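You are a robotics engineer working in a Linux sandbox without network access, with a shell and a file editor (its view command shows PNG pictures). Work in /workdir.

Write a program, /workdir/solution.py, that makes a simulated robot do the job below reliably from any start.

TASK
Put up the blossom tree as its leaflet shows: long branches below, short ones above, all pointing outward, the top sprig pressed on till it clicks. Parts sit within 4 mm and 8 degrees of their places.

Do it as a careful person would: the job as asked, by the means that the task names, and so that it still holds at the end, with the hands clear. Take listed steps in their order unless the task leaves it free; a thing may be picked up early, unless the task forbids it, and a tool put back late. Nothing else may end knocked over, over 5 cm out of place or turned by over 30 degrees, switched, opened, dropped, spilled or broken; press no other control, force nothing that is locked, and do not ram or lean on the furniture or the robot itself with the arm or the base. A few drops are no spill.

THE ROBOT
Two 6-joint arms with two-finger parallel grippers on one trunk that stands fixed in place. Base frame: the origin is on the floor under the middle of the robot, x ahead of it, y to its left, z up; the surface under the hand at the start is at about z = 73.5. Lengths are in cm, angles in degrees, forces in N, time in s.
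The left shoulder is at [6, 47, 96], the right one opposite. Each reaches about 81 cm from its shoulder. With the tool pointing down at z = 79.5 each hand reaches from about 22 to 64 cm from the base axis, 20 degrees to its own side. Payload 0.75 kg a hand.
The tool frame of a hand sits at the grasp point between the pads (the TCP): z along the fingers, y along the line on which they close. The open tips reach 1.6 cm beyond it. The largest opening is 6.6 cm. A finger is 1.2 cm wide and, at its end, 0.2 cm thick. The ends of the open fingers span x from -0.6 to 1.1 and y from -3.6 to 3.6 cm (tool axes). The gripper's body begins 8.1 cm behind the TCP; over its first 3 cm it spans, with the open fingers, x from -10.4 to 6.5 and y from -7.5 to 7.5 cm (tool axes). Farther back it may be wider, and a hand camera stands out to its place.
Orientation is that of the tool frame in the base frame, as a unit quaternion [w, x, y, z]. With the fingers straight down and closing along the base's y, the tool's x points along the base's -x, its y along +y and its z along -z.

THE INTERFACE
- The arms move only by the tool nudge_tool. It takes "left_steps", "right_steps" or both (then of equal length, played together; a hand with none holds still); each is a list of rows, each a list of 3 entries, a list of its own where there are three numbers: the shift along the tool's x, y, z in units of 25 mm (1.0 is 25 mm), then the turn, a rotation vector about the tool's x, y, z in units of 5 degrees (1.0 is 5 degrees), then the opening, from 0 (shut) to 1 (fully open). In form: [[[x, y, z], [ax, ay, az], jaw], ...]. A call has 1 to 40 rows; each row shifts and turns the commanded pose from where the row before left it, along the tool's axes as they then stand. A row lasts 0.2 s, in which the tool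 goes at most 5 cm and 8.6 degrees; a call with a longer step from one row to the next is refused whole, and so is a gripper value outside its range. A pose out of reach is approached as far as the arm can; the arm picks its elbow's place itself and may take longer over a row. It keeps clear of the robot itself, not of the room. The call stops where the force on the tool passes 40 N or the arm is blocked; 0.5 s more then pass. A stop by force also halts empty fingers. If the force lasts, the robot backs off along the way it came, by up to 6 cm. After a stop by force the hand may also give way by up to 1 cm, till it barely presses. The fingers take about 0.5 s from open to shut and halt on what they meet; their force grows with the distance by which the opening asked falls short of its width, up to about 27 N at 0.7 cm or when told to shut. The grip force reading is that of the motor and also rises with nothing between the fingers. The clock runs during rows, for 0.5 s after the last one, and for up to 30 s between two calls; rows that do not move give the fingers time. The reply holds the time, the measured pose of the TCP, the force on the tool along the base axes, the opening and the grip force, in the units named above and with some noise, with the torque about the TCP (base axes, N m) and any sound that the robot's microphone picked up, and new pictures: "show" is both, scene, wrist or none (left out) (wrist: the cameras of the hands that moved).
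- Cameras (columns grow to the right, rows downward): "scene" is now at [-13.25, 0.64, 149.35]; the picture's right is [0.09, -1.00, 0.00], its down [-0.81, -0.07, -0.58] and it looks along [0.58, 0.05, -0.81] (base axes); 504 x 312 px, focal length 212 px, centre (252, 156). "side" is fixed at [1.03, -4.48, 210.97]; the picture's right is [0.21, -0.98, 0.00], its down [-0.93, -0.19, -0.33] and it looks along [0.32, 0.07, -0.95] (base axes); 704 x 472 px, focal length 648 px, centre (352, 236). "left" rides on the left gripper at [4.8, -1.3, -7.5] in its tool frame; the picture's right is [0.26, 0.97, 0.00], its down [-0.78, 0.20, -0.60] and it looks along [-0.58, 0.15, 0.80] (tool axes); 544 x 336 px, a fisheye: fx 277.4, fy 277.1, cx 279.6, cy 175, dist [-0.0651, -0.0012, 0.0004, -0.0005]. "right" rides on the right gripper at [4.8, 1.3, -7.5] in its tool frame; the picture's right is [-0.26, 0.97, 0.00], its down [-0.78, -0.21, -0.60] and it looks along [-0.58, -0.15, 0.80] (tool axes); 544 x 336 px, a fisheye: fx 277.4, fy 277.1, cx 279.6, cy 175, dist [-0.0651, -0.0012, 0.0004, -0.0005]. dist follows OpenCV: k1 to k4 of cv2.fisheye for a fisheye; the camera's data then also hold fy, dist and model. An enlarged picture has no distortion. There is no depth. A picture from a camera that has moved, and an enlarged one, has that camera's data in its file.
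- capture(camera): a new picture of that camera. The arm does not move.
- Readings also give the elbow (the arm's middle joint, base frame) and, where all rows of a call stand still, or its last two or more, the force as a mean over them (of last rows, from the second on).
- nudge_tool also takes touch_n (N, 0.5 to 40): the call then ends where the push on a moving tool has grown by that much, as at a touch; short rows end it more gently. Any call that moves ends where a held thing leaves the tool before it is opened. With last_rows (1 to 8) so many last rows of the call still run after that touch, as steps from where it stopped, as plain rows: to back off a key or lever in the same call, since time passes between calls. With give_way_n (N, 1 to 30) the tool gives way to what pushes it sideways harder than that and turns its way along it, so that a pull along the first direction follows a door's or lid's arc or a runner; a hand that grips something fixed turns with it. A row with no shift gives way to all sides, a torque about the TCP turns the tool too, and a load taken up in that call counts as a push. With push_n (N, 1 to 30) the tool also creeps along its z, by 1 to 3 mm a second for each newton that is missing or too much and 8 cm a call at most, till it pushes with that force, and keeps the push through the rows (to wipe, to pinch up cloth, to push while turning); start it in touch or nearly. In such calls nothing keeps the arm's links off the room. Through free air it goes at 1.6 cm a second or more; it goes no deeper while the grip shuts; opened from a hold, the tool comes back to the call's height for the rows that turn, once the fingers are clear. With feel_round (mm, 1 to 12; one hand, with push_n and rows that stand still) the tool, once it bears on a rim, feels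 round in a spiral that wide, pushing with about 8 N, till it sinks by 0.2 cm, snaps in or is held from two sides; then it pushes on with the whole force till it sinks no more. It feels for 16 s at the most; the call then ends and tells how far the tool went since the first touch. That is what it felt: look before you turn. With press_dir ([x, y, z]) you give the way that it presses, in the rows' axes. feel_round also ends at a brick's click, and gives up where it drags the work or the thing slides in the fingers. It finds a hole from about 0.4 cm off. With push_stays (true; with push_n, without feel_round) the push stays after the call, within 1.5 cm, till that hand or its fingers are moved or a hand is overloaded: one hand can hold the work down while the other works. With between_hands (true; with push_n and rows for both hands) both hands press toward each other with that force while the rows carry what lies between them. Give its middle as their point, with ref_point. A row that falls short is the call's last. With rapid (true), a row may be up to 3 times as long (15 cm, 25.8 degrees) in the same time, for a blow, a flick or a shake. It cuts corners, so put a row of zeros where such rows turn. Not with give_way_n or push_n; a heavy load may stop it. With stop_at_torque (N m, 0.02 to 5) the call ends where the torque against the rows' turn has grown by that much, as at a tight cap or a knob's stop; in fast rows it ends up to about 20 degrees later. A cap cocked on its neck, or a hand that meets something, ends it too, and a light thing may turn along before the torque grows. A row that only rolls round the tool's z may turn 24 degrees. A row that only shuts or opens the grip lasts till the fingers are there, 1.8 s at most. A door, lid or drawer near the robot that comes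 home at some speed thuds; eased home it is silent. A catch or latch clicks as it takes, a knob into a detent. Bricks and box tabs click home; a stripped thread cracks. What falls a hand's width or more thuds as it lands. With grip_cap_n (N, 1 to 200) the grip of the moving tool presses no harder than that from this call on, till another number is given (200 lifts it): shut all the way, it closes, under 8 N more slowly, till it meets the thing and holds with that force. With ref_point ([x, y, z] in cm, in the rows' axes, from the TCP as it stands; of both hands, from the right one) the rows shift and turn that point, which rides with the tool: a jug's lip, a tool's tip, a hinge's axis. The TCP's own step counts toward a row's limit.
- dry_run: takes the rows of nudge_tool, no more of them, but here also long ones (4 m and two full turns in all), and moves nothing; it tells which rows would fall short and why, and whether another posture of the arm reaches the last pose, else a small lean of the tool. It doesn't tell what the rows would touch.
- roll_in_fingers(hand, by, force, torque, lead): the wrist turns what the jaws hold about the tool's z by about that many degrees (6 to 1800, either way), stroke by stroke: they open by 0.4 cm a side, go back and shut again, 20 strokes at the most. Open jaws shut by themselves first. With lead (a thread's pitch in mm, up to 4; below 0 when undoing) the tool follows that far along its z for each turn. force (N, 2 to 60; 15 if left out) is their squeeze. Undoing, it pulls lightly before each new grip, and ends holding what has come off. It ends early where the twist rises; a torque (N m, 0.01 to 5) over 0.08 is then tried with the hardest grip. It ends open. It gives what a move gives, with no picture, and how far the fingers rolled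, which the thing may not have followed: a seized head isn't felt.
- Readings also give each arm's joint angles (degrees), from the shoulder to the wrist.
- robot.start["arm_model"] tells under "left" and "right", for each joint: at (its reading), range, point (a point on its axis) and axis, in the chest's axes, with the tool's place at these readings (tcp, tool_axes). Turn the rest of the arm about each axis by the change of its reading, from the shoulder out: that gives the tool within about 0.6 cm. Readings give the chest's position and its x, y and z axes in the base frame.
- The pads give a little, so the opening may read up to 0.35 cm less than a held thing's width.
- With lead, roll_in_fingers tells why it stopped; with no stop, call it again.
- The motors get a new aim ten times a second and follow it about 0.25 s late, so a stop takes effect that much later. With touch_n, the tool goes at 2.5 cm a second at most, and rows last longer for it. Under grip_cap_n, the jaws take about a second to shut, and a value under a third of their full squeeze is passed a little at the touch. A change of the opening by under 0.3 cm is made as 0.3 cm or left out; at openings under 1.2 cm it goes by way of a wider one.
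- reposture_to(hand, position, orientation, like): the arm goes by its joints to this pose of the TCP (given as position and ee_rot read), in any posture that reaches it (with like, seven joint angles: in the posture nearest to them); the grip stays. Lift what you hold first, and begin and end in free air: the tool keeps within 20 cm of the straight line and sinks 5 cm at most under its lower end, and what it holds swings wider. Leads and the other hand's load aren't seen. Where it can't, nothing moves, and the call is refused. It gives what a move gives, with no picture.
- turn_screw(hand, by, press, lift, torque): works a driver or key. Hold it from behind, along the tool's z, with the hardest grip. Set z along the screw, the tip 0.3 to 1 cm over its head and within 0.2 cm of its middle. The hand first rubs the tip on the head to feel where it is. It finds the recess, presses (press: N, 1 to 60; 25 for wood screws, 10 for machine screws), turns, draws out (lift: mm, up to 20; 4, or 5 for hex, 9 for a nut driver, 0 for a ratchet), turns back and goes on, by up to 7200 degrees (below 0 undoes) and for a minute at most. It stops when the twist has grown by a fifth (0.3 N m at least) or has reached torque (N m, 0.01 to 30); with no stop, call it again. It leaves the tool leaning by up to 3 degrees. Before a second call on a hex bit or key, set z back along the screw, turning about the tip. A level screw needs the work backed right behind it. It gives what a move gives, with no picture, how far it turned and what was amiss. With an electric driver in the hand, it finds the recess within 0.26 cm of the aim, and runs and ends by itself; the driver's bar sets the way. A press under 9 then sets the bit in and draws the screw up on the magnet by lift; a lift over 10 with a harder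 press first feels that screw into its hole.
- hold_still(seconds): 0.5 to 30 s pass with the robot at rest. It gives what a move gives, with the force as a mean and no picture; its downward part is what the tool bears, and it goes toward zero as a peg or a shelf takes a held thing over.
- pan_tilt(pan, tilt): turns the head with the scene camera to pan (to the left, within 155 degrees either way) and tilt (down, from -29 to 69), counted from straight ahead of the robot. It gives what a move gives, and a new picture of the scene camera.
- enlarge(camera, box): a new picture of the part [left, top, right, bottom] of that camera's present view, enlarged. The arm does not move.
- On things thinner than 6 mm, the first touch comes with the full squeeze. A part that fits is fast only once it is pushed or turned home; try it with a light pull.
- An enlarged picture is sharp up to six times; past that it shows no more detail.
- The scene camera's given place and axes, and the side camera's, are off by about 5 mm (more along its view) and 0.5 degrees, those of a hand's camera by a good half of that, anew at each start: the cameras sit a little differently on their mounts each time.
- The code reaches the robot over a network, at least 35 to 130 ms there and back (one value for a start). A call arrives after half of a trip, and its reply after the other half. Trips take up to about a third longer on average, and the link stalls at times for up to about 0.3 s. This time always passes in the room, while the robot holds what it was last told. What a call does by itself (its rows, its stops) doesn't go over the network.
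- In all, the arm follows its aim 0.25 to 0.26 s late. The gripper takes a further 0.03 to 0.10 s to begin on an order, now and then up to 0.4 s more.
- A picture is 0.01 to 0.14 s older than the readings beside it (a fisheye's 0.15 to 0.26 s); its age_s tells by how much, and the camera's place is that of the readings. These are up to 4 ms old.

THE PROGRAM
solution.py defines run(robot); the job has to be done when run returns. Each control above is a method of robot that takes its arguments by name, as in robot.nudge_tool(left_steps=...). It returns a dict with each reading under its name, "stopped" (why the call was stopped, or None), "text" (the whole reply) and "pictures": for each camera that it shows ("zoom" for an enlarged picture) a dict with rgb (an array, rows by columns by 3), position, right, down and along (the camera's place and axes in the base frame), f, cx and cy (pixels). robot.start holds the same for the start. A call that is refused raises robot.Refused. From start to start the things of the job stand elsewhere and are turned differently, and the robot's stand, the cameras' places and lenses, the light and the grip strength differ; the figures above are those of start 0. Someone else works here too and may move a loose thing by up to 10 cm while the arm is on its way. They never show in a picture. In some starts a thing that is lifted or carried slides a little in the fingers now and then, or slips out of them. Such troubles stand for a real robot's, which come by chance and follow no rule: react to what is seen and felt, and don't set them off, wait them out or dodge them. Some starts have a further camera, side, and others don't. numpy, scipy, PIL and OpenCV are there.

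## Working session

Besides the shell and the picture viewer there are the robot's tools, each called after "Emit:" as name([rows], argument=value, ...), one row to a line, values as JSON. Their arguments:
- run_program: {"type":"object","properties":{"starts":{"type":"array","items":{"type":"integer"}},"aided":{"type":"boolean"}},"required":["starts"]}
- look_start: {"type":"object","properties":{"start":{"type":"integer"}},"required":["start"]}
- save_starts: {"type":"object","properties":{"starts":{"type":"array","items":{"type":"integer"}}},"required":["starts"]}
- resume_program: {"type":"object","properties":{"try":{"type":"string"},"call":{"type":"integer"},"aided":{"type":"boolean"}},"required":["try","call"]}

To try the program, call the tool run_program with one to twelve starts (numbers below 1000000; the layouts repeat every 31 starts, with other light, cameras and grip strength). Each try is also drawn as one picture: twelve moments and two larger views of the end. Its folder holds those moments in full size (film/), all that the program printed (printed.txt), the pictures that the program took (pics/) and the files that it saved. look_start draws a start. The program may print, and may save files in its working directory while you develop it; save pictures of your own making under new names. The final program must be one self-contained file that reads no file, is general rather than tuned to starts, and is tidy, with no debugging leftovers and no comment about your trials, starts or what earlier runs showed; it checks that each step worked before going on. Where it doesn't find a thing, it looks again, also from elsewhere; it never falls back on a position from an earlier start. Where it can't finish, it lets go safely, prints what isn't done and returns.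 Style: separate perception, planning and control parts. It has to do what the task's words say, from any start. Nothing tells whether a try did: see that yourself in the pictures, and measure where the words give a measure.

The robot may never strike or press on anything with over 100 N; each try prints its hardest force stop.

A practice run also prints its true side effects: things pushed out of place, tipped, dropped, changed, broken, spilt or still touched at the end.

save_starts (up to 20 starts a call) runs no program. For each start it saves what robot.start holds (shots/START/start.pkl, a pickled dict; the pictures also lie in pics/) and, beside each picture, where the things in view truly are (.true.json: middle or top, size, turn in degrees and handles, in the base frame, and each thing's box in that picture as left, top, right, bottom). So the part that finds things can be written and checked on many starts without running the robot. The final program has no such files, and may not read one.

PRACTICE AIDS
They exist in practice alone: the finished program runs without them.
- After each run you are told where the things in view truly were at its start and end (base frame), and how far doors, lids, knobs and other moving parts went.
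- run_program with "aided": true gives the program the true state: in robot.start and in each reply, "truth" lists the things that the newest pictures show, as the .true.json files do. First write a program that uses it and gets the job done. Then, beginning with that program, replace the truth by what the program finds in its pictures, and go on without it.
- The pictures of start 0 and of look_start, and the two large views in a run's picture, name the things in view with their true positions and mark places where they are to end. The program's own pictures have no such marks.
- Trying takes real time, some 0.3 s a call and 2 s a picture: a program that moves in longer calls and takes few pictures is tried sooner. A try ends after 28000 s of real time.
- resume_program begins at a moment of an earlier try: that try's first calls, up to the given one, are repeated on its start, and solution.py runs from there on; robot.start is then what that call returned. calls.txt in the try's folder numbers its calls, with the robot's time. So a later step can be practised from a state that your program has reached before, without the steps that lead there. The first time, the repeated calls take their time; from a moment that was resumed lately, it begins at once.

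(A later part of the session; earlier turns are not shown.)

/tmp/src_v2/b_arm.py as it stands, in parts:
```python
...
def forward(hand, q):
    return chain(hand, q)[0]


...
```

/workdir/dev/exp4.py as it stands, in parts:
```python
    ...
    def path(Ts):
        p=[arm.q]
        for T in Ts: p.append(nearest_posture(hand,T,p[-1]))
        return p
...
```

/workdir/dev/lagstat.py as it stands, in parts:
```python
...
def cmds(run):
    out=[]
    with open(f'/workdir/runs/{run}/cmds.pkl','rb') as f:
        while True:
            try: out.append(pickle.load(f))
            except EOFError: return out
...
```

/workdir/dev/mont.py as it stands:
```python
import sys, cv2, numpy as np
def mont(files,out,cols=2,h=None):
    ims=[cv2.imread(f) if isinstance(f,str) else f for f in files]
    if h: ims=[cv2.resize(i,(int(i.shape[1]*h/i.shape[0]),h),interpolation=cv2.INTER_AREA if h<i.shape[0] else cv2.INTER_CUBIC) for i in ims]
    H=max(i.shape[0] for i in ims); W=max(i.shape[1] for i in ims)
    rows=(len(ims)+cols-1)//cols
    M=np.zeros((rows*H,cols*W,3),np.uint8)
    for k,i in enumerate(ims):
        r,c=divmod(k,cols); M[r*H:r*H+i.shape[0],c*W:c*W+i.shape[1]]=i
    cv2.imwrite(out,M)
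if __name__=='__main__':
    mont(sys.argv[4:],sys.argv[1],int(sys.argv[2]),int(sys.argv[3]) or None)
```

```bash
cd /workdir && sed -n 1,100p runs/025_start2/log.txt | cut -c1-200; sed -n 58,64p runs/025_start2/calls.txt | cut -c1-300
```

```text
[0 0s] anchor left [0. 0. 0. 0. 0. 0.]
[2 4s] anchor right [0. 0. 0. 0. 0. 0.]
[4 8s] survey
[11 10s]  obs s:po 99/116 -> pot 0.10cm 0.1d 
[11 10s]  obs s:tr 111/130 -> trunk 0.09cm 0.1d 
[11 10s]  parts lo[33 27]/48? lo[42 25]/54? sh[ 39 -18]/127? lo[63 26]/41? lo[53 21]/3? sh[ 61 -27]/113? sp[ 43 -21]/72? sp[ 48 -11]/93? sure 0 of 8
[11 10s] ---- step trunk cpu 7
[13 21s] obs l:tr 118/132 -> trunk 0.23cm 0.3d 
[15 26s] obs l:tr 116/126 -> trunk 0.19cm 0.4d 
[17 30s] obs l:tr 96/113 -> trunk 0.07cm 0.1d 
[19 37s] obs l:po 42/103 -> pot LOST
[19 37s] obs l:po 33/105 -> pot LOST
[21 41s] obs l:tr 122/141 -> trunk 0.27cm 0.3d 
[23 44s] obs l:tr 115/125 -> trunk 0.04cm 0.1d 
[23 44s] park left
[26 55s] obs r:tr 112/123 -> trunk 0.02cm 0.0d 
[28 61s] obs r:tr 135/156 -> trunk 0.10cm 0.2d 
[30 66s] obs r:tr 112/124 -> trunk 0.06cm 0.1d 
[32 70s] obs r:po 93/95 -> pot 0.29cm 0.6d 
[34 73s] obs r:tr 118/129 -> trunk 0.09cm 0.2d 
[34 73s] park right
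[35 77s] inspect short
[39 85s]  parts sh[ 61 -27]/134 sure 1 of 8
[39 85s] inspect sprig
[43 92s]  parts sp[ 44 -22]/92 sh[ 39 -19]/127 sure 3 of 8
[43 92s] inspect sprig
[47 102s]  parts sh[ 49 -11]/127 sure 4 of 8
[47 102s] inspect trunk
[51 113s]  obs r:tr 120/140 r:tr 132/154 -> trunk 0.05cm 0.1d 
[51 113s] inspect long
[55 121s]  parts  sure 4 of 7
[55 121s] inspect long
[59 133s]  parts lo[33 27]/48? lo[44 25]/28 sure 5 of 7
[59 133s] inspect long
[62 143s]  !! nudge_tool stopped in row 13 (left hand): the force on the tool passed its limit at 61 N (the readings are from after the stop); the commanded pose is now the measured one 
[62 143s]  SETBACK the left arm stopped: stopped in row 13 (left hand): the force on the tool passed its limit at 61 N (the readings are from after the stop); the commanded pose is now the measured on
[62 143s] stand_clear
[62 143s]  retreat left
[62 143s]  retreat right
[62 143s]  park right
[63 147s]  park left
[63 147s]   anchor left [0. 0. 0. 0. 0. 0.]
[65 154s] survey
[75 155s]  obs s:po 83/112 -> pot 3.74cm 3.6d 
[75 155s]  obs s:tr 107/129 -> trunk 2.90cm 4.0d 
[75 155s]  parts lo[36 27]/59? lo[48 24]/30? lo[60 19]/11? sh[ 62 -29]/136? sh[ 41 -19]/127? sp[ 46 -22]/89? sh[66 28]/60? sure 0 of 7
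[75 155s] ---- step trunk cpu 39
[75 155s] inspect short
[79 170s]  parts sh[ 62 -29]/134 sure 1 of 7
[79 170s] inspect sprig
[83 178s]  parts sp[ 47 -23]/92 sh[ 42 -19]/127 sure 3 of 8
[83 178s] inspect long
[87 187s]  parts sh[ 53 -13]/127 sure 4 of 8
[87 187s] inspect long
[91 200s]  parts lo[61 19]/2 sure 5 of 8
[91 200s] inspect long
[95 208s]  parts lo[49 24]/28 sure 6 of 8
[95 208s] inspect long
[99 217s]  parts lo[38 27]/58 sure 7 of 8
[99 217s] inspect short
[103 229s]  parts lo[68 25]/33 sure 8 of 8
[103 229s] seats [0.   0.32 1.53 1.25]
[103 229s] pick_up trunk right site0 cost 1.5
[105 240s]  obs r:tr 83/94 -> trunk 1.29cm 0.7d 
[105 240s]  SETBACK the trunk has moved
[105 240s] stand_clear
[105 240s]  retreat left
[105 240s]  retreat right
[105 240s]  park left
[106 246s]  park right
[107 249s] survey
[117 250s]  obs s:po 100/115 -> pot 0.81cm 0.7d 
[117 250s]  obs s:tr 110/132 -> trunk 0.44cm 0.6d 
[117 250s]  parts lo[37 27]/59? lo[59 19]/11? sp[64 25]/45? sure 5 of 8
[117 250s] ---- step trunk cpu 74
[117 250s] inspect trunk
[121 264s]  obs r:tr 118/137 r:tr 111/129 -> trunk 0.33cm 0.5d 
[121 264s] inspect long
[125 270s]  parts sp[64 25]/45? lo[60 19]/1 sure 6 of 8
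[125 270s] inspect sprig
[129 280s]  parts lo[66 29]/96? sure 6 of 8
[129 280s] inspect long
[133 291s]  parts lo[38 27]/58 sure 7 of 8
[133 291s] inspect long
[137 301s]  parts lo[68 25]/33 sure 8 of 8
[137 301s] seats [0.   0.72 5.08 1.62]
[137 301s] pick_up trunk right site0 cost 3.0
[139 310s]  obs r:tr 83/93 -> trunk 0.07cm 0.1d 
[140 312s]  slide fetch [-0.38  0.24  0.11] 0.7d F [-2.4, -6.5, 2.5]
[141 314s]  settle 0.47 0.7d -> 0.20 0.5d in 1
[142 316s]  slide fetch [ 0.02  0.   -0.01] 0.2d F [-3.4, -6.5, 2.1]
[143 317s]  shut right 2.11 27.1
[144 319s]  measure trunk
[146 319s]   obs r:tr 40/50 s:tr 1/1 -> trunk 0.05cm 0.6d 
[146 319s] ---- step trunk cpu 91
[146 319s] seats [0.   0.73 5.01 1.63]
[146 319s] best_put 4.5
[146 319s] takes 5.2
[146 319s] insert trunk  [ 36  43  74 120  22  53]
[151 327s]  obs l:tr 46/55 r:tr 40/49 s:tr 12/78 l:po 80/86 r:po 37/48 s:po 67/110 -> trunk LOST pot 0.54cm 0.5d 
58 132.6 s nudge_tool
59 132.7 s enlarge
60 139.8 s nudge_tool
61 139.9 s enlarge
62 143.1 s nudge_tool
63 147.1 s nudge_tool
64 147.9 s reposture_to
```

```bash
cd /workdir && cat src/h_motion.py src/b_arm.py
```

```text
from g_world import *

SAFE_GAP = 2.0
LEVERS = np.array([50.0, 45.0, 40.0, 14.0, 20.0, 10.0])


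class Setback(Exception):
    """A step did not go as planned; the job goes on from a fresh look."""


def travel(a, b):
    """Rough length, in cm, of the move between two sets of joint angles."""
    return np.linalg.norm((np.asarray(b) - a) * LEVERS, axis=-1)


class Reach:
    """One arm, with what it carries, among obstacles."""

    def __init__(self, hand, things, opening, load=None, bounds=None, margin=0.0):
        self.hand, self.things, self.bounds = hand, things, bounds
        self.shape = gripper(opening)
        self.balls = self.shape.balls if load is None else np.r_[self.shape.balls, load]
        self.rear = self.balls[(self.balls[:, 2] > -14) & (np.hypot(*self.balls[:, :2].T) > 4.5)]
        self.balls = self.balls + [0, 0, 0, margin]

    def tool_gap(self, T, enough=SAFE_GAP):
        return clearance(self.things, carry(T, self.balls), enough)

    def arm_gap(self, q, enough=SAFE_GAP):
        links, rear = arm_balls(self.hand, q), carry(forward(self.hand, q), self.rear)
        between = np.linalg.norm(links[..., :-1, None, :3] - rear[..., None, :, :3], axis=-1)
        own = (between - links[..., :-1, None, 3] - rear[..., None, :, 3]).min((-1, -2))
        return np.minimum(clearance(self.things, links, enough), own)

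    def gap(self, q, enough=SAFE_GAP):
        T = forward(self.hand, q)
        gap = np.minimum(self.tool_gap(T, enough), self.arm_gap(q, enough))
        return gap if self.bounds is None else np.minimum(gap, self.bounds(T))

    def route(self, start, goal):
        """Joint-space waypoints from start to goal that keep clear of everything."""
        ends = np.array([start, goal])
        floors, widening = self.gap(ends) - 0.1, 0.1

        def free(a, b):
            if (min(abs(a[4]), abs(b[4])) < 0.2 or a[4] * b[4] < 0) and abs(a[3] - b[3]) > 0.2 + 1.6 * abs(a[4] - b[4]):
                return False
            q = np.linspace(a, b, 2 + int(travel(a, b) / 1.5))
            need = np.minimum(SAFE_GAP - 0.01, (floors + widening * travel(q[:, None], ends)).min(1))
            return all((self.gap(q[part]) >= need[part]).all() for part in (slice(2, None, 5), slice(None)) if len(q[part]))

        if free(start, goal):
            return [start, goal]
        raised = [nearest_posture(self.hand, shift(z=up) @ forward(self.hand, q) @ shift(z=-back), q)
                  for up, back in ((6, 4), (0, 8), (14, 6), (10, 14)) for q in ends]
        trees = [[(start, None)], [(goal, None)]]
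        for attempt in range(1500):
            side = attempt % 2
            if attempt < len(raised):
                target = raised[attempt]
            elif attempt < 300:
                centre = raised[RANDOM.integers(len(raised))] if attempt % 3 else np.mean(raised[-2:], 0)
                target = centre + RANDOM.normal(size=6) * RANDOM.choice([3, 8, 16]) / LEVERS
            else:
                side, widening = int(len(trees[1]) < len(trees[0])) if attempt % 4 else RANDOM.integers(2), 0.02
                centre = trees[side][RANDOM.integers(len(trees[side]) // 2, len(trees[side]))][0]
                tried = centre + RANDOM.normal(size=(12, 6)) * RANDOM.choice([1, 2, 4, 8]) / LEVERS
                target = tried[(self.gap(tried, 4.0) - 9 * ~in_range(tried)).argmax()]
            if not in_range(target) or self.gap(target) < min(SAFE_GAP - 0.01, floors[side] + 5 * widening):
                continue
            links = [None, None]
            for s in (side, 1 - side):
                order = np.argsort(travel(np.array([node[0] for node in trees[s]]), target))
                links[s] = next((trees[s][i] for i in order[:2] if free(trees[s][i][0], target)), None)
            if links[0] and links[1]:
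                return straighten(lineage(links[0])[::-1] + [target] + lineage(links[1]), free)
            for s in (0, 1):
                if links[s]:
                    trees[s].append((target, links[s]))
        return None

    def viewpoints(self, now, points, scenery, used=(), distance=(15, 24), rise=(25, 85), count=2500):
        """Postures, best first, from which the hand's camera sees the points, and from a new side."""
        target, mount = points.mean(0), camera_mount(self.hand)
        toward = (spin(2, RANDOM.uniform(-np.pi, np.pi, count)) @ spin(1, np.radians(RANDOM.uniform(*rise, count))))
        C = np.tile(np.eye(4), (count, 1, 1))
        C[:, :3, :3] = (toward @ spin(1, np.pi / 2) @ spin(2, RANDOM.uniform(-np.pi, np.pi, count))
                        @ spin(0, RANDOM.uniform(-0.45, 0.15, count)) @ spin(1, RANDOM.uniform(-0.35, 0.35, count)))
        C[:, :3, 3] = target - toward[..., 0] * RANDOM.uniform(*distance, (count, 1))
        q = inverse(self.hand, C @ inv(mount)).reshape(-1, 6)
        side = np.repeat(-toward[..., 0], 2, 0)
        cost = travel(now, q) / 60 + 0.5 * (np.abs(q[:, 4]) < 0.3)
        for direction in used:
            cost += 3 * np.maximum(0.9 - np.arccos(np.clip(side @ direction, -1, 1)), 0)
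        order = np.flatnonzero(in_range(q))
        order, found = order[np.argsort(cost[order])], []
        for part in np.array_split(order, 1 + len(order) // 150):
            found += list(part[self.gap(q[part]) > SAFE_GAP - 0.01]) if len(part) else []
            if len(found) >= 70:
                break
        if not found:
            return []
        T = forward(self.hand, q[found])
        seen = in_sight(scenery, (T @ mount)[:, :3, 3], points) & in_sight([(self.shape, np.eye(4))], mount[:3, 3], apply(inv(T), points))
        return list(q[found][np.argsort(cost[found] - 4 * seen.mean(1))[:4]])


def lineage(node):
    return [] if node is None else [node[0]] + lineage(node[1])


def straighten(path, free):
    for last in range(len(path) - 1, 1, -1):
        if free(path[0], path[last]):
            return [path[0]] + straighten(path[last:], free)
    return path if len(path) < 3 else [path[0]] + straighten(path[1:], free)


def along(hand, q, poses):
    """Joint angles that lead the tool from the posture q through the poses."""
    path = [q]
    for T in poses:
        path.append(nearest_posture(hand, T, path[-1]))


def line(hand, q, goal, step=0.6):
    """Joint angles along the straight way of the tool from the posture q to the pose goal."""
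    T = forward(hand, q)
    far, angle = apart(T, goal)
    return along(hand, q, [blend(T, goal, t) for t in np.linspace(0, 1, 2 + int(max(far / step, angle / 3)))[1:]])
from a_math import *

HANDS = ("left", "right")
OTHER = {"left": "right", "right": "left"}
SIDE = {"left": 1.0, "right": -1.0}
SHOULDER = {hand: np.array([6.0, 47.0 * SIDE[hand], 96.0]) for hand in HANDS}
UPPER_ARM, FOREARM, WRIST_TO_TCP, KINK = np.hypot(30, 5.96), 30.0, 19.97, np.arctan2(5.96, 30)
JOINT_LOW = np.radians([-171, -100, 24, -170, -100, -170])
JOINT_HIGH = np.radians([171, 68, 165, 170, 121, 170])
FULL_OPENING = 6.6


def chain(hand, q):
    """Tool pose, joint axes and points on them, for one or many sets of joint angles."""
    q, s = np.asarray(q, float), -SIDE[hand]
    A = spin(2, s * q[..., 0])
    B = A @ spin(1, q[..., 1] + q[..., 2])
    C = B @ spin(2, s * q[..., 3])
    R = C @ spin(1, q[..., 4]) @ spin(2, s * q[..., 5])
    elbow = SHOULDER[hand] + UPPER_ARM * (A @ spin(1, q[..., 1] + KINK))[..., 2]
    wrist = elbow + FOREARM * B[..., 2]
    T = np.zeros(q.shape[:-1] + (4, 4))
    T[..., :3, :3], T[..., :3, 3], T[..., 3, 3] = R, wrist + WRIST_TO_TCP * R[..., 2], 1
    shoulder = np.broadcast_to(SHOULDER[hand], elbow.shape)
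    axes = np.stack([s * A[..., 2], A[..., 1], A[..., 1], s * B[..., 2], C[..., 1], s * R[..., 2]], -2)
    return T, axes, np.stack([shoulder, shoulder, elbow, wrist, wrist, wrist], -2)


def forward(hand, q):
    return chain(hand, q)[0]


def jacobian(hand, q, point):
    """Shift of a point that rides on the tool, and turn of the tool, for each joint."""
    _, axes, points = chain(hand, q)
    return np.c_[np.cross(axes, point - points), axes].T


def inverse(hand, T):
    """Both wrist postures (axis -2) for one or many tool poses; out of reach, the elbow is straight."""
    s = -SIDE[hand]
    w = T[..., :3, 3] - WRIST_TO_TCP * T[..., :3, 2] - SHOULDER[hand]
    heading = np.arctan2(w[..., 1], w[..., 0])
    bend = np.arccos(np.clip(((w * w).sum(-1) - UPPER_ARM ** 2 - FOREARM ** 2) / (2 * UPPER_ARM * FOREARM), -1, 1))
    lean = (np.arctan2(np.hypot(w[..., 0], w[..., 1]), w[..., 2])
            - np.arctan2(FOREARM * np.sin(bend), UPPER_ARM + FOREARM * np.cos(bend)))
    M = np.swapaxes(spin(2, heading) @ spin(1, lean + bend), -1, -2) @ T[..., :3, :3]
    q = np.stack([s * heading, lean - KINK, bend + KINK, s * np.arctan2(M[..., 1, 2], M[..., 0, 2]),
                  np.arccos(np.clip(M[..., 2, 2], -1, 1)), s * np.arctan2(M[..., 2, 1], -M[..., 2, 0])], -1)
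    return np.stack([q, wrap(q * [1, 1, 1, 1, -1, 1] + [0, 0, 0, np.pi, 0, np.pi])], -2)


def nearest_posture(hand, T, like):
    """The joint angles for tool poses T that lie nearest to the angles `like`."""
    like = np.asarray(like)[..., None, :]
    both = like + wrap(inverse(hand, T) - like)
    cost = np.abs(both - like).sum(-1)
    return np.where((cost[..., 0] <= cost[..., 1])[..., None], both[..., 0, :], both[..., 1, :])


def in_range(q, degrees_over=0.0):
    return ((q > JOINT_LOW - np.radians(degrees_over)) & (q < JOINT_HIGH + np.radians(degrees_over))).all(-1)


def camera_mount(hand):
    """Where a hand's camera nominally sits in the tool frame."""
    s = SIDE[hand]
    return frame([4.8, -1.28 * s, -7.48], [-0.5776, 0.153 * s, 0.8018], [0.2566 * s, 0.9665, 0])
```

```bash
cd /workdir && o=runs/025_start2/ov; ls $o | head -40 | tr '\n' ' '; dev/py dev/mont.py /tmp/m1.jpg 2 440 $o/0011_parts.jpg $o/0075_parts.jpg $o/0055_parts.jpg $o/0059_parts.jpg $o/0019_pot.jpg $o/0105_trunk.jpg
cat > /tmp/t.py <<'E'
import sys; sys.path[:0]=['/workdir/dev','/workdir/src']
from probe import *
from lagstat import cmds
for c in cmds('025_start2'):
    if 52<=c['call']<=64: print(c['call'],c['hand'],c['by'],np.degrees(c['read0']).round(),'->',np.degrees(c['read']).round(),'aims',np.degrees(c['aims'][::2]).round().tolist(),forward(c['hand'],c['read'])[:3,3],c['force'])
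E
sed -n 1,12p dev/lagstat.py; dev/py /tmp/t.py
```

```text
0011_parts.jpg 0011_pot.jpg 0011_trunk.jpg 0013_trunk.jpg 0015_trunk.jpg 0017_trunk.jpg 0019_pot.jpg 0021_trunk.jpg 0023_trunk.jpg 0026_trunk.jpg 0028_trunk.jpg 0030_trunk.jpg 0032_pot.jpg 0034_trunk.jpg 0039_parts.jpg 0043_parts.jpg 0047_parts.jpg 0051_trunk.jpg 0055_parts.jpg 0059_parts.jpg 0075_parts.jpg 0075_pot.jpg 0075_trunk.jpg 0079_parts.jpg 0083_parts.jpg 0087_parts.jpg 0091_parts.jpg 0095_parts.jpg 0099_parts.jpg 0103_parts.jpg 0105_trunk.jpg 0117_parts.jpg 0117_pot.jpg 0117_trunk.jpg 0121_trunk.jpg 0125_parts.jpg 0129_parts.jpg 0133_parts.jpg 0137_parts.jpg 0139_trunk.jpg from probe import *
def cmds(run):
    out=[]
    with open(f'/workdir/runs/{run}/cmds.pkl','rb') as f:
        while True:
            try: out.append(pickle.load(f))
            except EOFError: return out
D=np.degrees
if __name__=='__main__':
  rows=[]
  for run in sys.argv[1:]:
    for hand in HANDS:
52 left follow [  2. -30. 111.  -1.  92.   2.] -> [ 31.  21. 108.  14.  44. -10.] aims [[31.0, 20.0, 107.0, 15.0, 44.0, -11.0]] [40.77 22.39 83.82] [-5.7, 2.5, 0.7]
54 left follow [ 31.  21. 108.  14.  44. -10.] -> [ 51.  39.  83. -50.  51. 103.] aims [[29.0, 8.0, 102.0, 11.0, 60.0, -6.0], [51.0, 39.0, 82.0, -50.0, 51.0, 103.0]] [49.48 12.04 84.48] [-5.9, 6.2, 2.6]
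56 left follow [ 51.  39.  83. -50.  51. 103.] -> [ 41.  36.  82. -26.  69. 155.] aims [[41.0, 34.0, 81.0, -26.0, 68.0, 155.0]] [47.19 21.82 84.39] [2.8, -2.3, -2.8]
58 left follow [ 41.  36.  82. -26.  69. 155.] -> [ 51.  28.  96. -25.  94.  58.] aims [[52.0, 26.0, 96.0, -25.0, 95.0, 58.0]] [33.17 26.4  88.95] [3.9, -5.6, -2.8]
60 left follow [ 51.  28.  96. -25.  94.  58.] -> [ 46.  37.  93. -63.  62.  -8.] aims [[46.0, 37.0, 92.0, -63.0, 62.0, -9.0]] [50.43 23.16 85.14] [-3.2, 3.5, 1.6]
62 left follow [ 46.  37.  93. -63.  62.  -8.] -> [  36.   41.   83.  -44.   35. -116.] aims [[32.0, 42.0, 75.0, -42.0, 25.0, -146.0]] [57.29 19.26 81.61] [-6.1, 4.8, 0.0]
63 right follow [ 69.  17. 105. -40.  47.  32.] -> [  5. -29. 111.  -1.  88.   4.] aims [[4.0, -30.0, 110.0, -0.0, 88.0, 4.0]] [ 29.96 -45.36 109.97] [3.5, 0.7, 2.8]
```

View /tmp/m1.jpg

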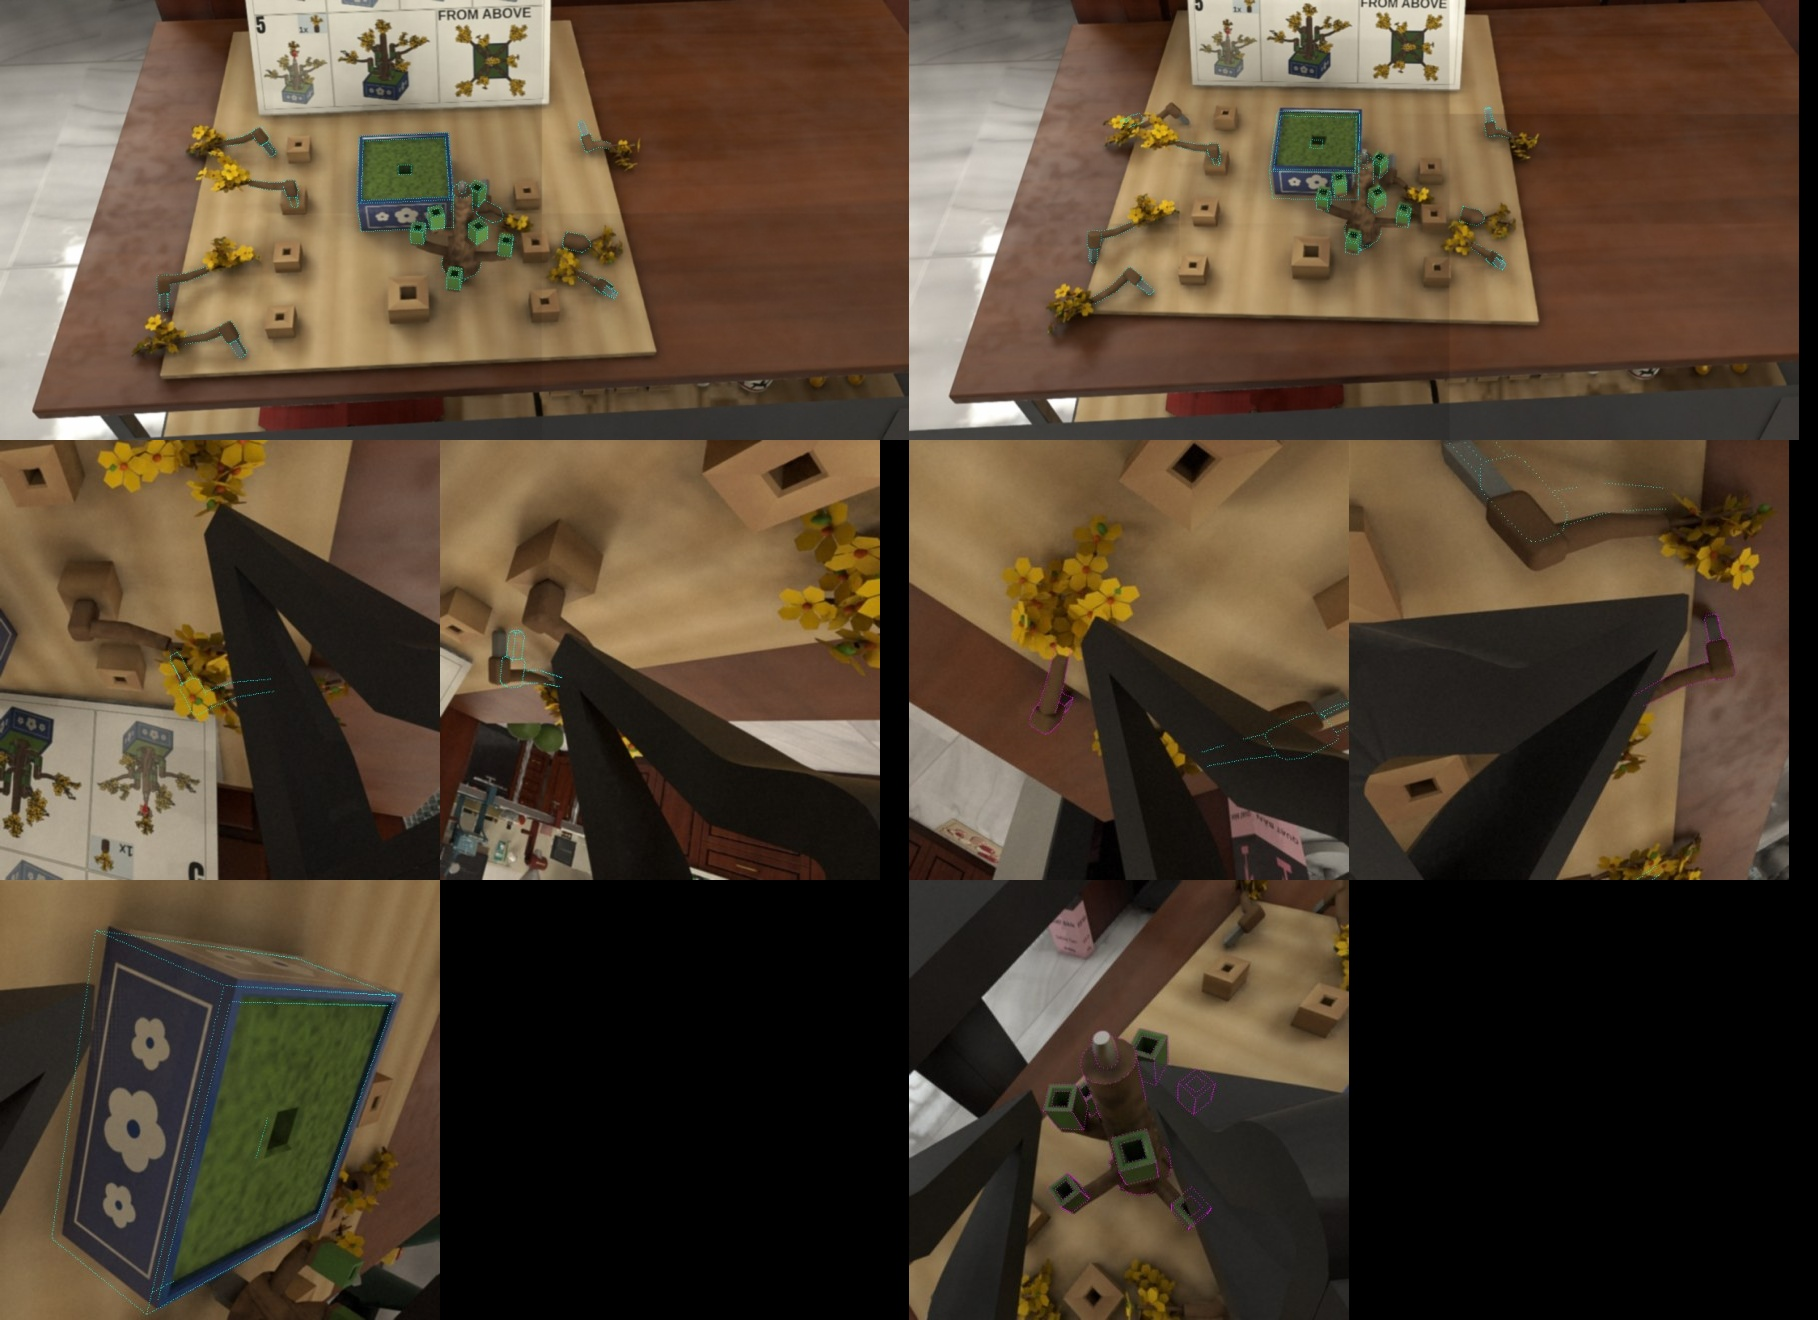

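```bash
cd /workdir && sed -n 124,196p runs/025_start2/log.txt | cut -c1-180 | grep -v "retreat\|park"; echo; sed -n '141,150p;354,436p' runs/025_start3/log.txt | cut -c1-180 | grep -v "retreat\|park"
```

```text
[184 396s] lay_down short
[187 402s]  obs r:sh 4/7 s:sh 8/9 -> short 0.14cm 1.4d 
[190 408s] ---- step long cpu 123
[190 408s] inspect short
[194 413s]  parts sh[ 55 -23]/90 sure 8 of 8
[194 413s] slide_tree trunk right site5 cost 4.6 
[196 442s]  obs r:tr 56/67 -> trunk 0.07cm 0.4d 
[198 446s]  settle 0.34 0.4d -> 0.09 0.3d in 1
[199 448s]  slide fetch [ 0.06 -0.06 -0.02] 0.3d F [-7.7, -8.4, 1.5]
[200 449s]  shut right 1.42 27.1
[201 454s]  slide slide_tree [-0.38 -0.61  0.11] 1.1d F [11.5, 9.0, -5.1]
[202 455s]  slide slide_tree [-0.41 -1.01  0.1 ] 1.3d F [12.3, 7.3, -4.3]
[207 459s]  obs r:tr 53/68 s:tr 95/122 r:po 84/98 s:po 59/65 -> trunk 0.17cm 0.8d  pot 0.18cm 0.6d 
[207 459s] ---- step long cpu 150
[207 459s] seats [0.16 0.   0.16 0.16]
[207 459s] pick_up long left site2 cost 1.6
[209 468s]  obs l:lo 18/18 -> long 0.21cm 0.5d 
[210 470s]  settle 0.18 0.6d -> 0.18 0.6d in 0
[211 472s]  slide fetch [ 0.09 -0.    0.02] 0.4d F [-4.6, 1.9, 3.0]
[212 473s]  shut left 0.92 27.2
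[213 475s]  measure long
[215 475s]   obs l:lo 8/8 s:lo 18/22 -> long 0.16cm 0.7d 
[215 475s] ---- step long cpu 156
[215 475s] seats [0.17 0.   0.17 0.17]
[215 475s] best_put 2.9
[215 475s] insert long  [  42   55   41    1   46 -101]
[221 490s]  obs l:lo 6/8 r:lo 11/16 s:lo 0/0 l:tr 8/31 r:tr 66/69 s:tr 79/89 -> long 0.20cm 0.3d  trunk 0.11cm 0.0d 
[221 490s]  offset [-0.45  0.05  3.21] [ 0.3 -0.1 -0.2] F [-8.3, 7.7, 0.1]
[221 490s]  enter long 
[225 492s]   obs l:lo 7/8 r:lo 13/17 s:lo 0/0 l:tr 23/26 r:tr 64/66 s:tr 83/91 -> long 0.03cm 0.5d  trunk 0.03cm 0.0d 
[225 492s]   offset [0.05 0.04 2.68] [-0.4 -0.  -0.3] F [2.3, -1.5, 2.2]
[230 501s]   settle 0.20 0.2d -> 0.06 0.1d in 4
[234 503s]   obs l:lo 8/8 r:lo 13/16 s:lo 0/0 l:tr 14/16 r:tr 62/65 s:tr 76/90 -> long 0.02cm 0.2d  trunk 0.04cm 0.0d 
[234 503s]   offset [0.02 0.02 1.42] [ 0.  -0.3 -0. ] F [1.0, -0.9, 2.6]
[234 503s]  fix long 
[240 509s]   obs l:tr 19/22 r:tr 63/66 s:tr 98/112 -> trunk 0.06cm 1.2d 
[240 509s]   obs l:lo 15/15 r:lo 15/17 s:lo 5/5 -> long 0.18cm 1.9d 
[240 509s]   offset [-0.04 -0.01  0.02] [-0.7  1.7  0.1] F None
[240 509s] ---- step long cpu 160
[240 509s] slide_tree trunk right site5 cost 4.6 
[242 524s]  obs r:tr 53/66 -> trunk 0.09cm 0.4d 
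[243 525s]  slide fetch [0.41 0.08 0.45] 0.7d F [-6.3, -4.0, 0.8]
[244 527s]  settle 0.61 0.7d -> 0.14 0.6d in 1
[245 529s]  slide fetch [ 0.28 -0.09 -0.07] 0.3d F [-5.8, -5.4, 1.9]
[246 530s]  shut right 1.42 26.6
[247 535s]  force right [-10.2, -18.8, 6.5] follow
[247 535s]  slide slide_tree [ 0.15 -2.98 -0.04] 3.3d F [-10.2, -18.8, 6.5]
[248 539s]  force right [-9.2, -21.8, 5.9] follow
[248 539s]  SETBACK the right hand was held up on its way
[248 539s]  slide slide_tree [-0.15 -4.78  0.13] 4.9d F [-9.2, -21.8, 5.9]
[251 543s] stand_clear
[254 554s] survey
[264 555s]  obs s:po 96/115 -> pot 0.30cm 0.4d 
[264 555s]  obs s:tr 99/123 -> trunk 0.11cm 2.8d 
[264 555s]  parts  sure 7 of 7
[264 555s] ---- step long cpu 167
[264 555s] slide_tree trunk right site5 cost 4.8 
[266 577s]  obs r:tr 52/63 -> trunk 0.11cm 0.5d 
[268 580s]  settle 0.32 0.5d -> 0.09 0.4d in 1
[269 582s]  slide fetch [-0.06  0.04  0.04] 0.5d F [-5.4, -4.4, 1.7]
[270 583s]  shut right 1.4 27.3
[271 586s]  slide slide_tree [-0.41 -0.21  0.21] 0.4d F [10.3, 10.5, -5.1]
[272 588s]  force right [12.0, 12.2, -3.5] follow
[272 588s]  slide slide_tree [-0.59 -0.41  0.31] 0.5d F [12.0, 12.2, -3.5]
[277 592s]  obs r:tr 56/66 s:tr 31/42 r:po 74/90 s:po 43/48 -> trunk 0.20cm 1.1d  pot 0.25cm 1.0d 
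[277 592s] ---- step long cpu 184
[277 592s] seats [0. 0. 0.]
[277 592s] pick_up long left site2 cost 1.7

[208 356s] pick_up long left site2 cost 2.9
[210 365s]  obs l:lo 14/15 -> long 0.08cm 0.7d 
[211 366s]  settle 0.18 0.4d -> 0.18 0.4d in 0
[212 368s]  slide fetch [-0.02 -0.04 -0.05] 0.4d F [-3.8, 4.1, 2.4]
[213 371s]  shut left 1.63 10.0
[215 374s]  SETBACK the fingers missed the long
[215 374s] stand_clear
[470 789s] pick_up sprig right site0 cost 6.6
[472 805s]  obs r:sp 12/13 -> sprig 0.10cm 0.5d 
[474 808s]  settle 0.22 0.1d -> 0.12 0.2d in 1
[475 810s]  slide fetch [ 0.09  0.18 -0.17] 0.5d F [-2.7, -4.9, 7.4]
[476 811s]  shut right 1.36 32.7
[477 813s]  measure sprig
[479 813s]   obs r:sp 6/10 s:sp 1/1 -> sprig 0.17cm 1.7d 
[479 813s] ---- step sprig cpu 123
[479 813s] seats [0. 0. 0. 0.]
[479 813s] best_put inf
[479 813s] takes 12.0
[479 813s] hand_over sprig site0 [68 50 63 -4 21 17] [ 18  32 102  54  81 143]
[484 829s]  obs l:sp 1/1 r:sp 6/10 -> sprig 0.08cm 0.5d 
[485 831s]  settle 0.18 0.2d -> 0.18 0.2d in 0
[486 832s]  SETBACK the left hand was held up on its way
[486 832s]  slide fetch [ 0.15 -0.32 -0.87] 1.3d F [4.0, 4.3, 5.0]
[486 832s] stand_clear
[487 834s]  shut right 1.36 33.2
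[490 849s] survey
[503 850s]  obs s:po 79/93 -> pot 0.01cm 0.0d 
[503 850s]  obs s:tr 78/102 -> trunk 0.06cm 0.1d 
[503 850s]  parts sp[ 44 -20]/90? sure 0 of 1
[503 850s] ---- step sprig cpu 125
[503 850s] measure sprig
[505 850s]  obs r:sp 7/10 s:sp 4/5 -> sprig 0.05cm 0.2d 
[505 850s] seats [0. 0. 0. 0.]
[505 850s] best_put inf
[505 850s] takes 12.1
[505 850s] hand_over sprig site0 [  72   48   81 -131   61   49] [ 25  22 136 131  79   8]
[510 869s]  obs l:sp 3/3 r:sp 6/9 -> sprig 0.02cm 0.3d 
[512 872s]  settle 0.22 0.3d -> 0.15 0.3d in 1
[513 874s]  slide fetch [-0.09 -0.62 -0.31] 0.9d F [-3.6, 7.8, 1.1]
[514 876s]  shut left 1.86 33.0
[519 879s]  obs r:sp 9/11 l:sp 0/1 s:sp 6/8 -> sprig 0.44cm 7.9d 
[519 879s] ---- step sprig cpu 128
[519 879s] seats [0. 0. 0. 0.]
[519 879s] best_put inf
[519 879s] takes 6.9
[519 879s] hand_over sprig site0 [ 13  31 100  67  95 123] [  72   48   84 -155   50  139]
[524 901s]  obs r:sp 5/9 l:sp 1/1 -> sprig 0.21cm 2.3d 
[526 904s]  settle 0.22 0.2d -> 0.11 0.3d in 1
[527 906s]  slide fetch [-0.04 -0.21 -0.03] 0.5d F [-3.1, -8.4, 2.6]
[528 908s]  shut right 1.66 33.2
[533 911s]  obs l:sp 0/0 r:sp 5/5 s:sp 9/11 -> sprig 0.33cm 3.5d 
[533 911s] ---- step sprig cpu 129
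[533 911s] seats [0. 0. 0. 0.]
[533 911s] best_put inf
[533 911s] takes 3.8
[533 911s] hand_over sprig site0 [  74   45   75 -130   38  134] [  8  18 121  81  86 -54]
[539 931s]  obs l:sp 5/5 r:sp 2/3 -> sprig 0.10cm 0.8d 
[540 933s]  SETBACK the left hand was held up on its way
[540 933s]  slide fetch [-0.62  0.44 -1.11] 2.2d F [1.3, 7.8, 1.9]
[540 933s] stand_clear
[541 934s]  shut right 1.36 33.0
[543 939s]   anchor left [ 0.84 -0.06 -0.22  0.06  0.16  0.29]
[546 951s] survey
[556 952s]  obs s:po 80/93 -> pot 0.03cm 0.0d 
[556 952s]  obs s:tr 75/103 -> trunk 0.07cm 0.1d 
[556 952s]  parts sp[ 57 -18]/112? sure 0 of 1
[556 952s] ---- step sprig cpu 132
[556 952s] measure sprig
[558 952s]  obs r:sp 2/7 s:sp 5/5 -> sprig 0.08cm 1.5d 
[558 952s] seats [0. 0. 0. 0.]
[558 952s] best_put inf
[558 952s] takes 4.1
[558 952s] hand_over sprig site0 [62 49 48 29 34 13] [  4  24 131  94  91 -11]
[563 969s]  obs l:sp 7/8 r:sp 2/6 -> sprig 0.03cm 0.8d 
[564 971s]  settle 0.16 0.3d -> 0.16 0.3d in 0
[565 972s]  slide fetch [ 0.05  0.15 -0.03] 0.2d F [-4.4, 3.5, 2.7]
[566 974s]  shut left 2.0 33.3
[571 977s]  obs r:sp 4/5 l:sp 3/5 s:sp 6/9 -> sprig 0.16cm 3.6d 
[571 977s] ---- step sprig cpu 133
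[571 977s] seats [0. 0. 0. 0.]
[571 977s] best_put 2.1
```

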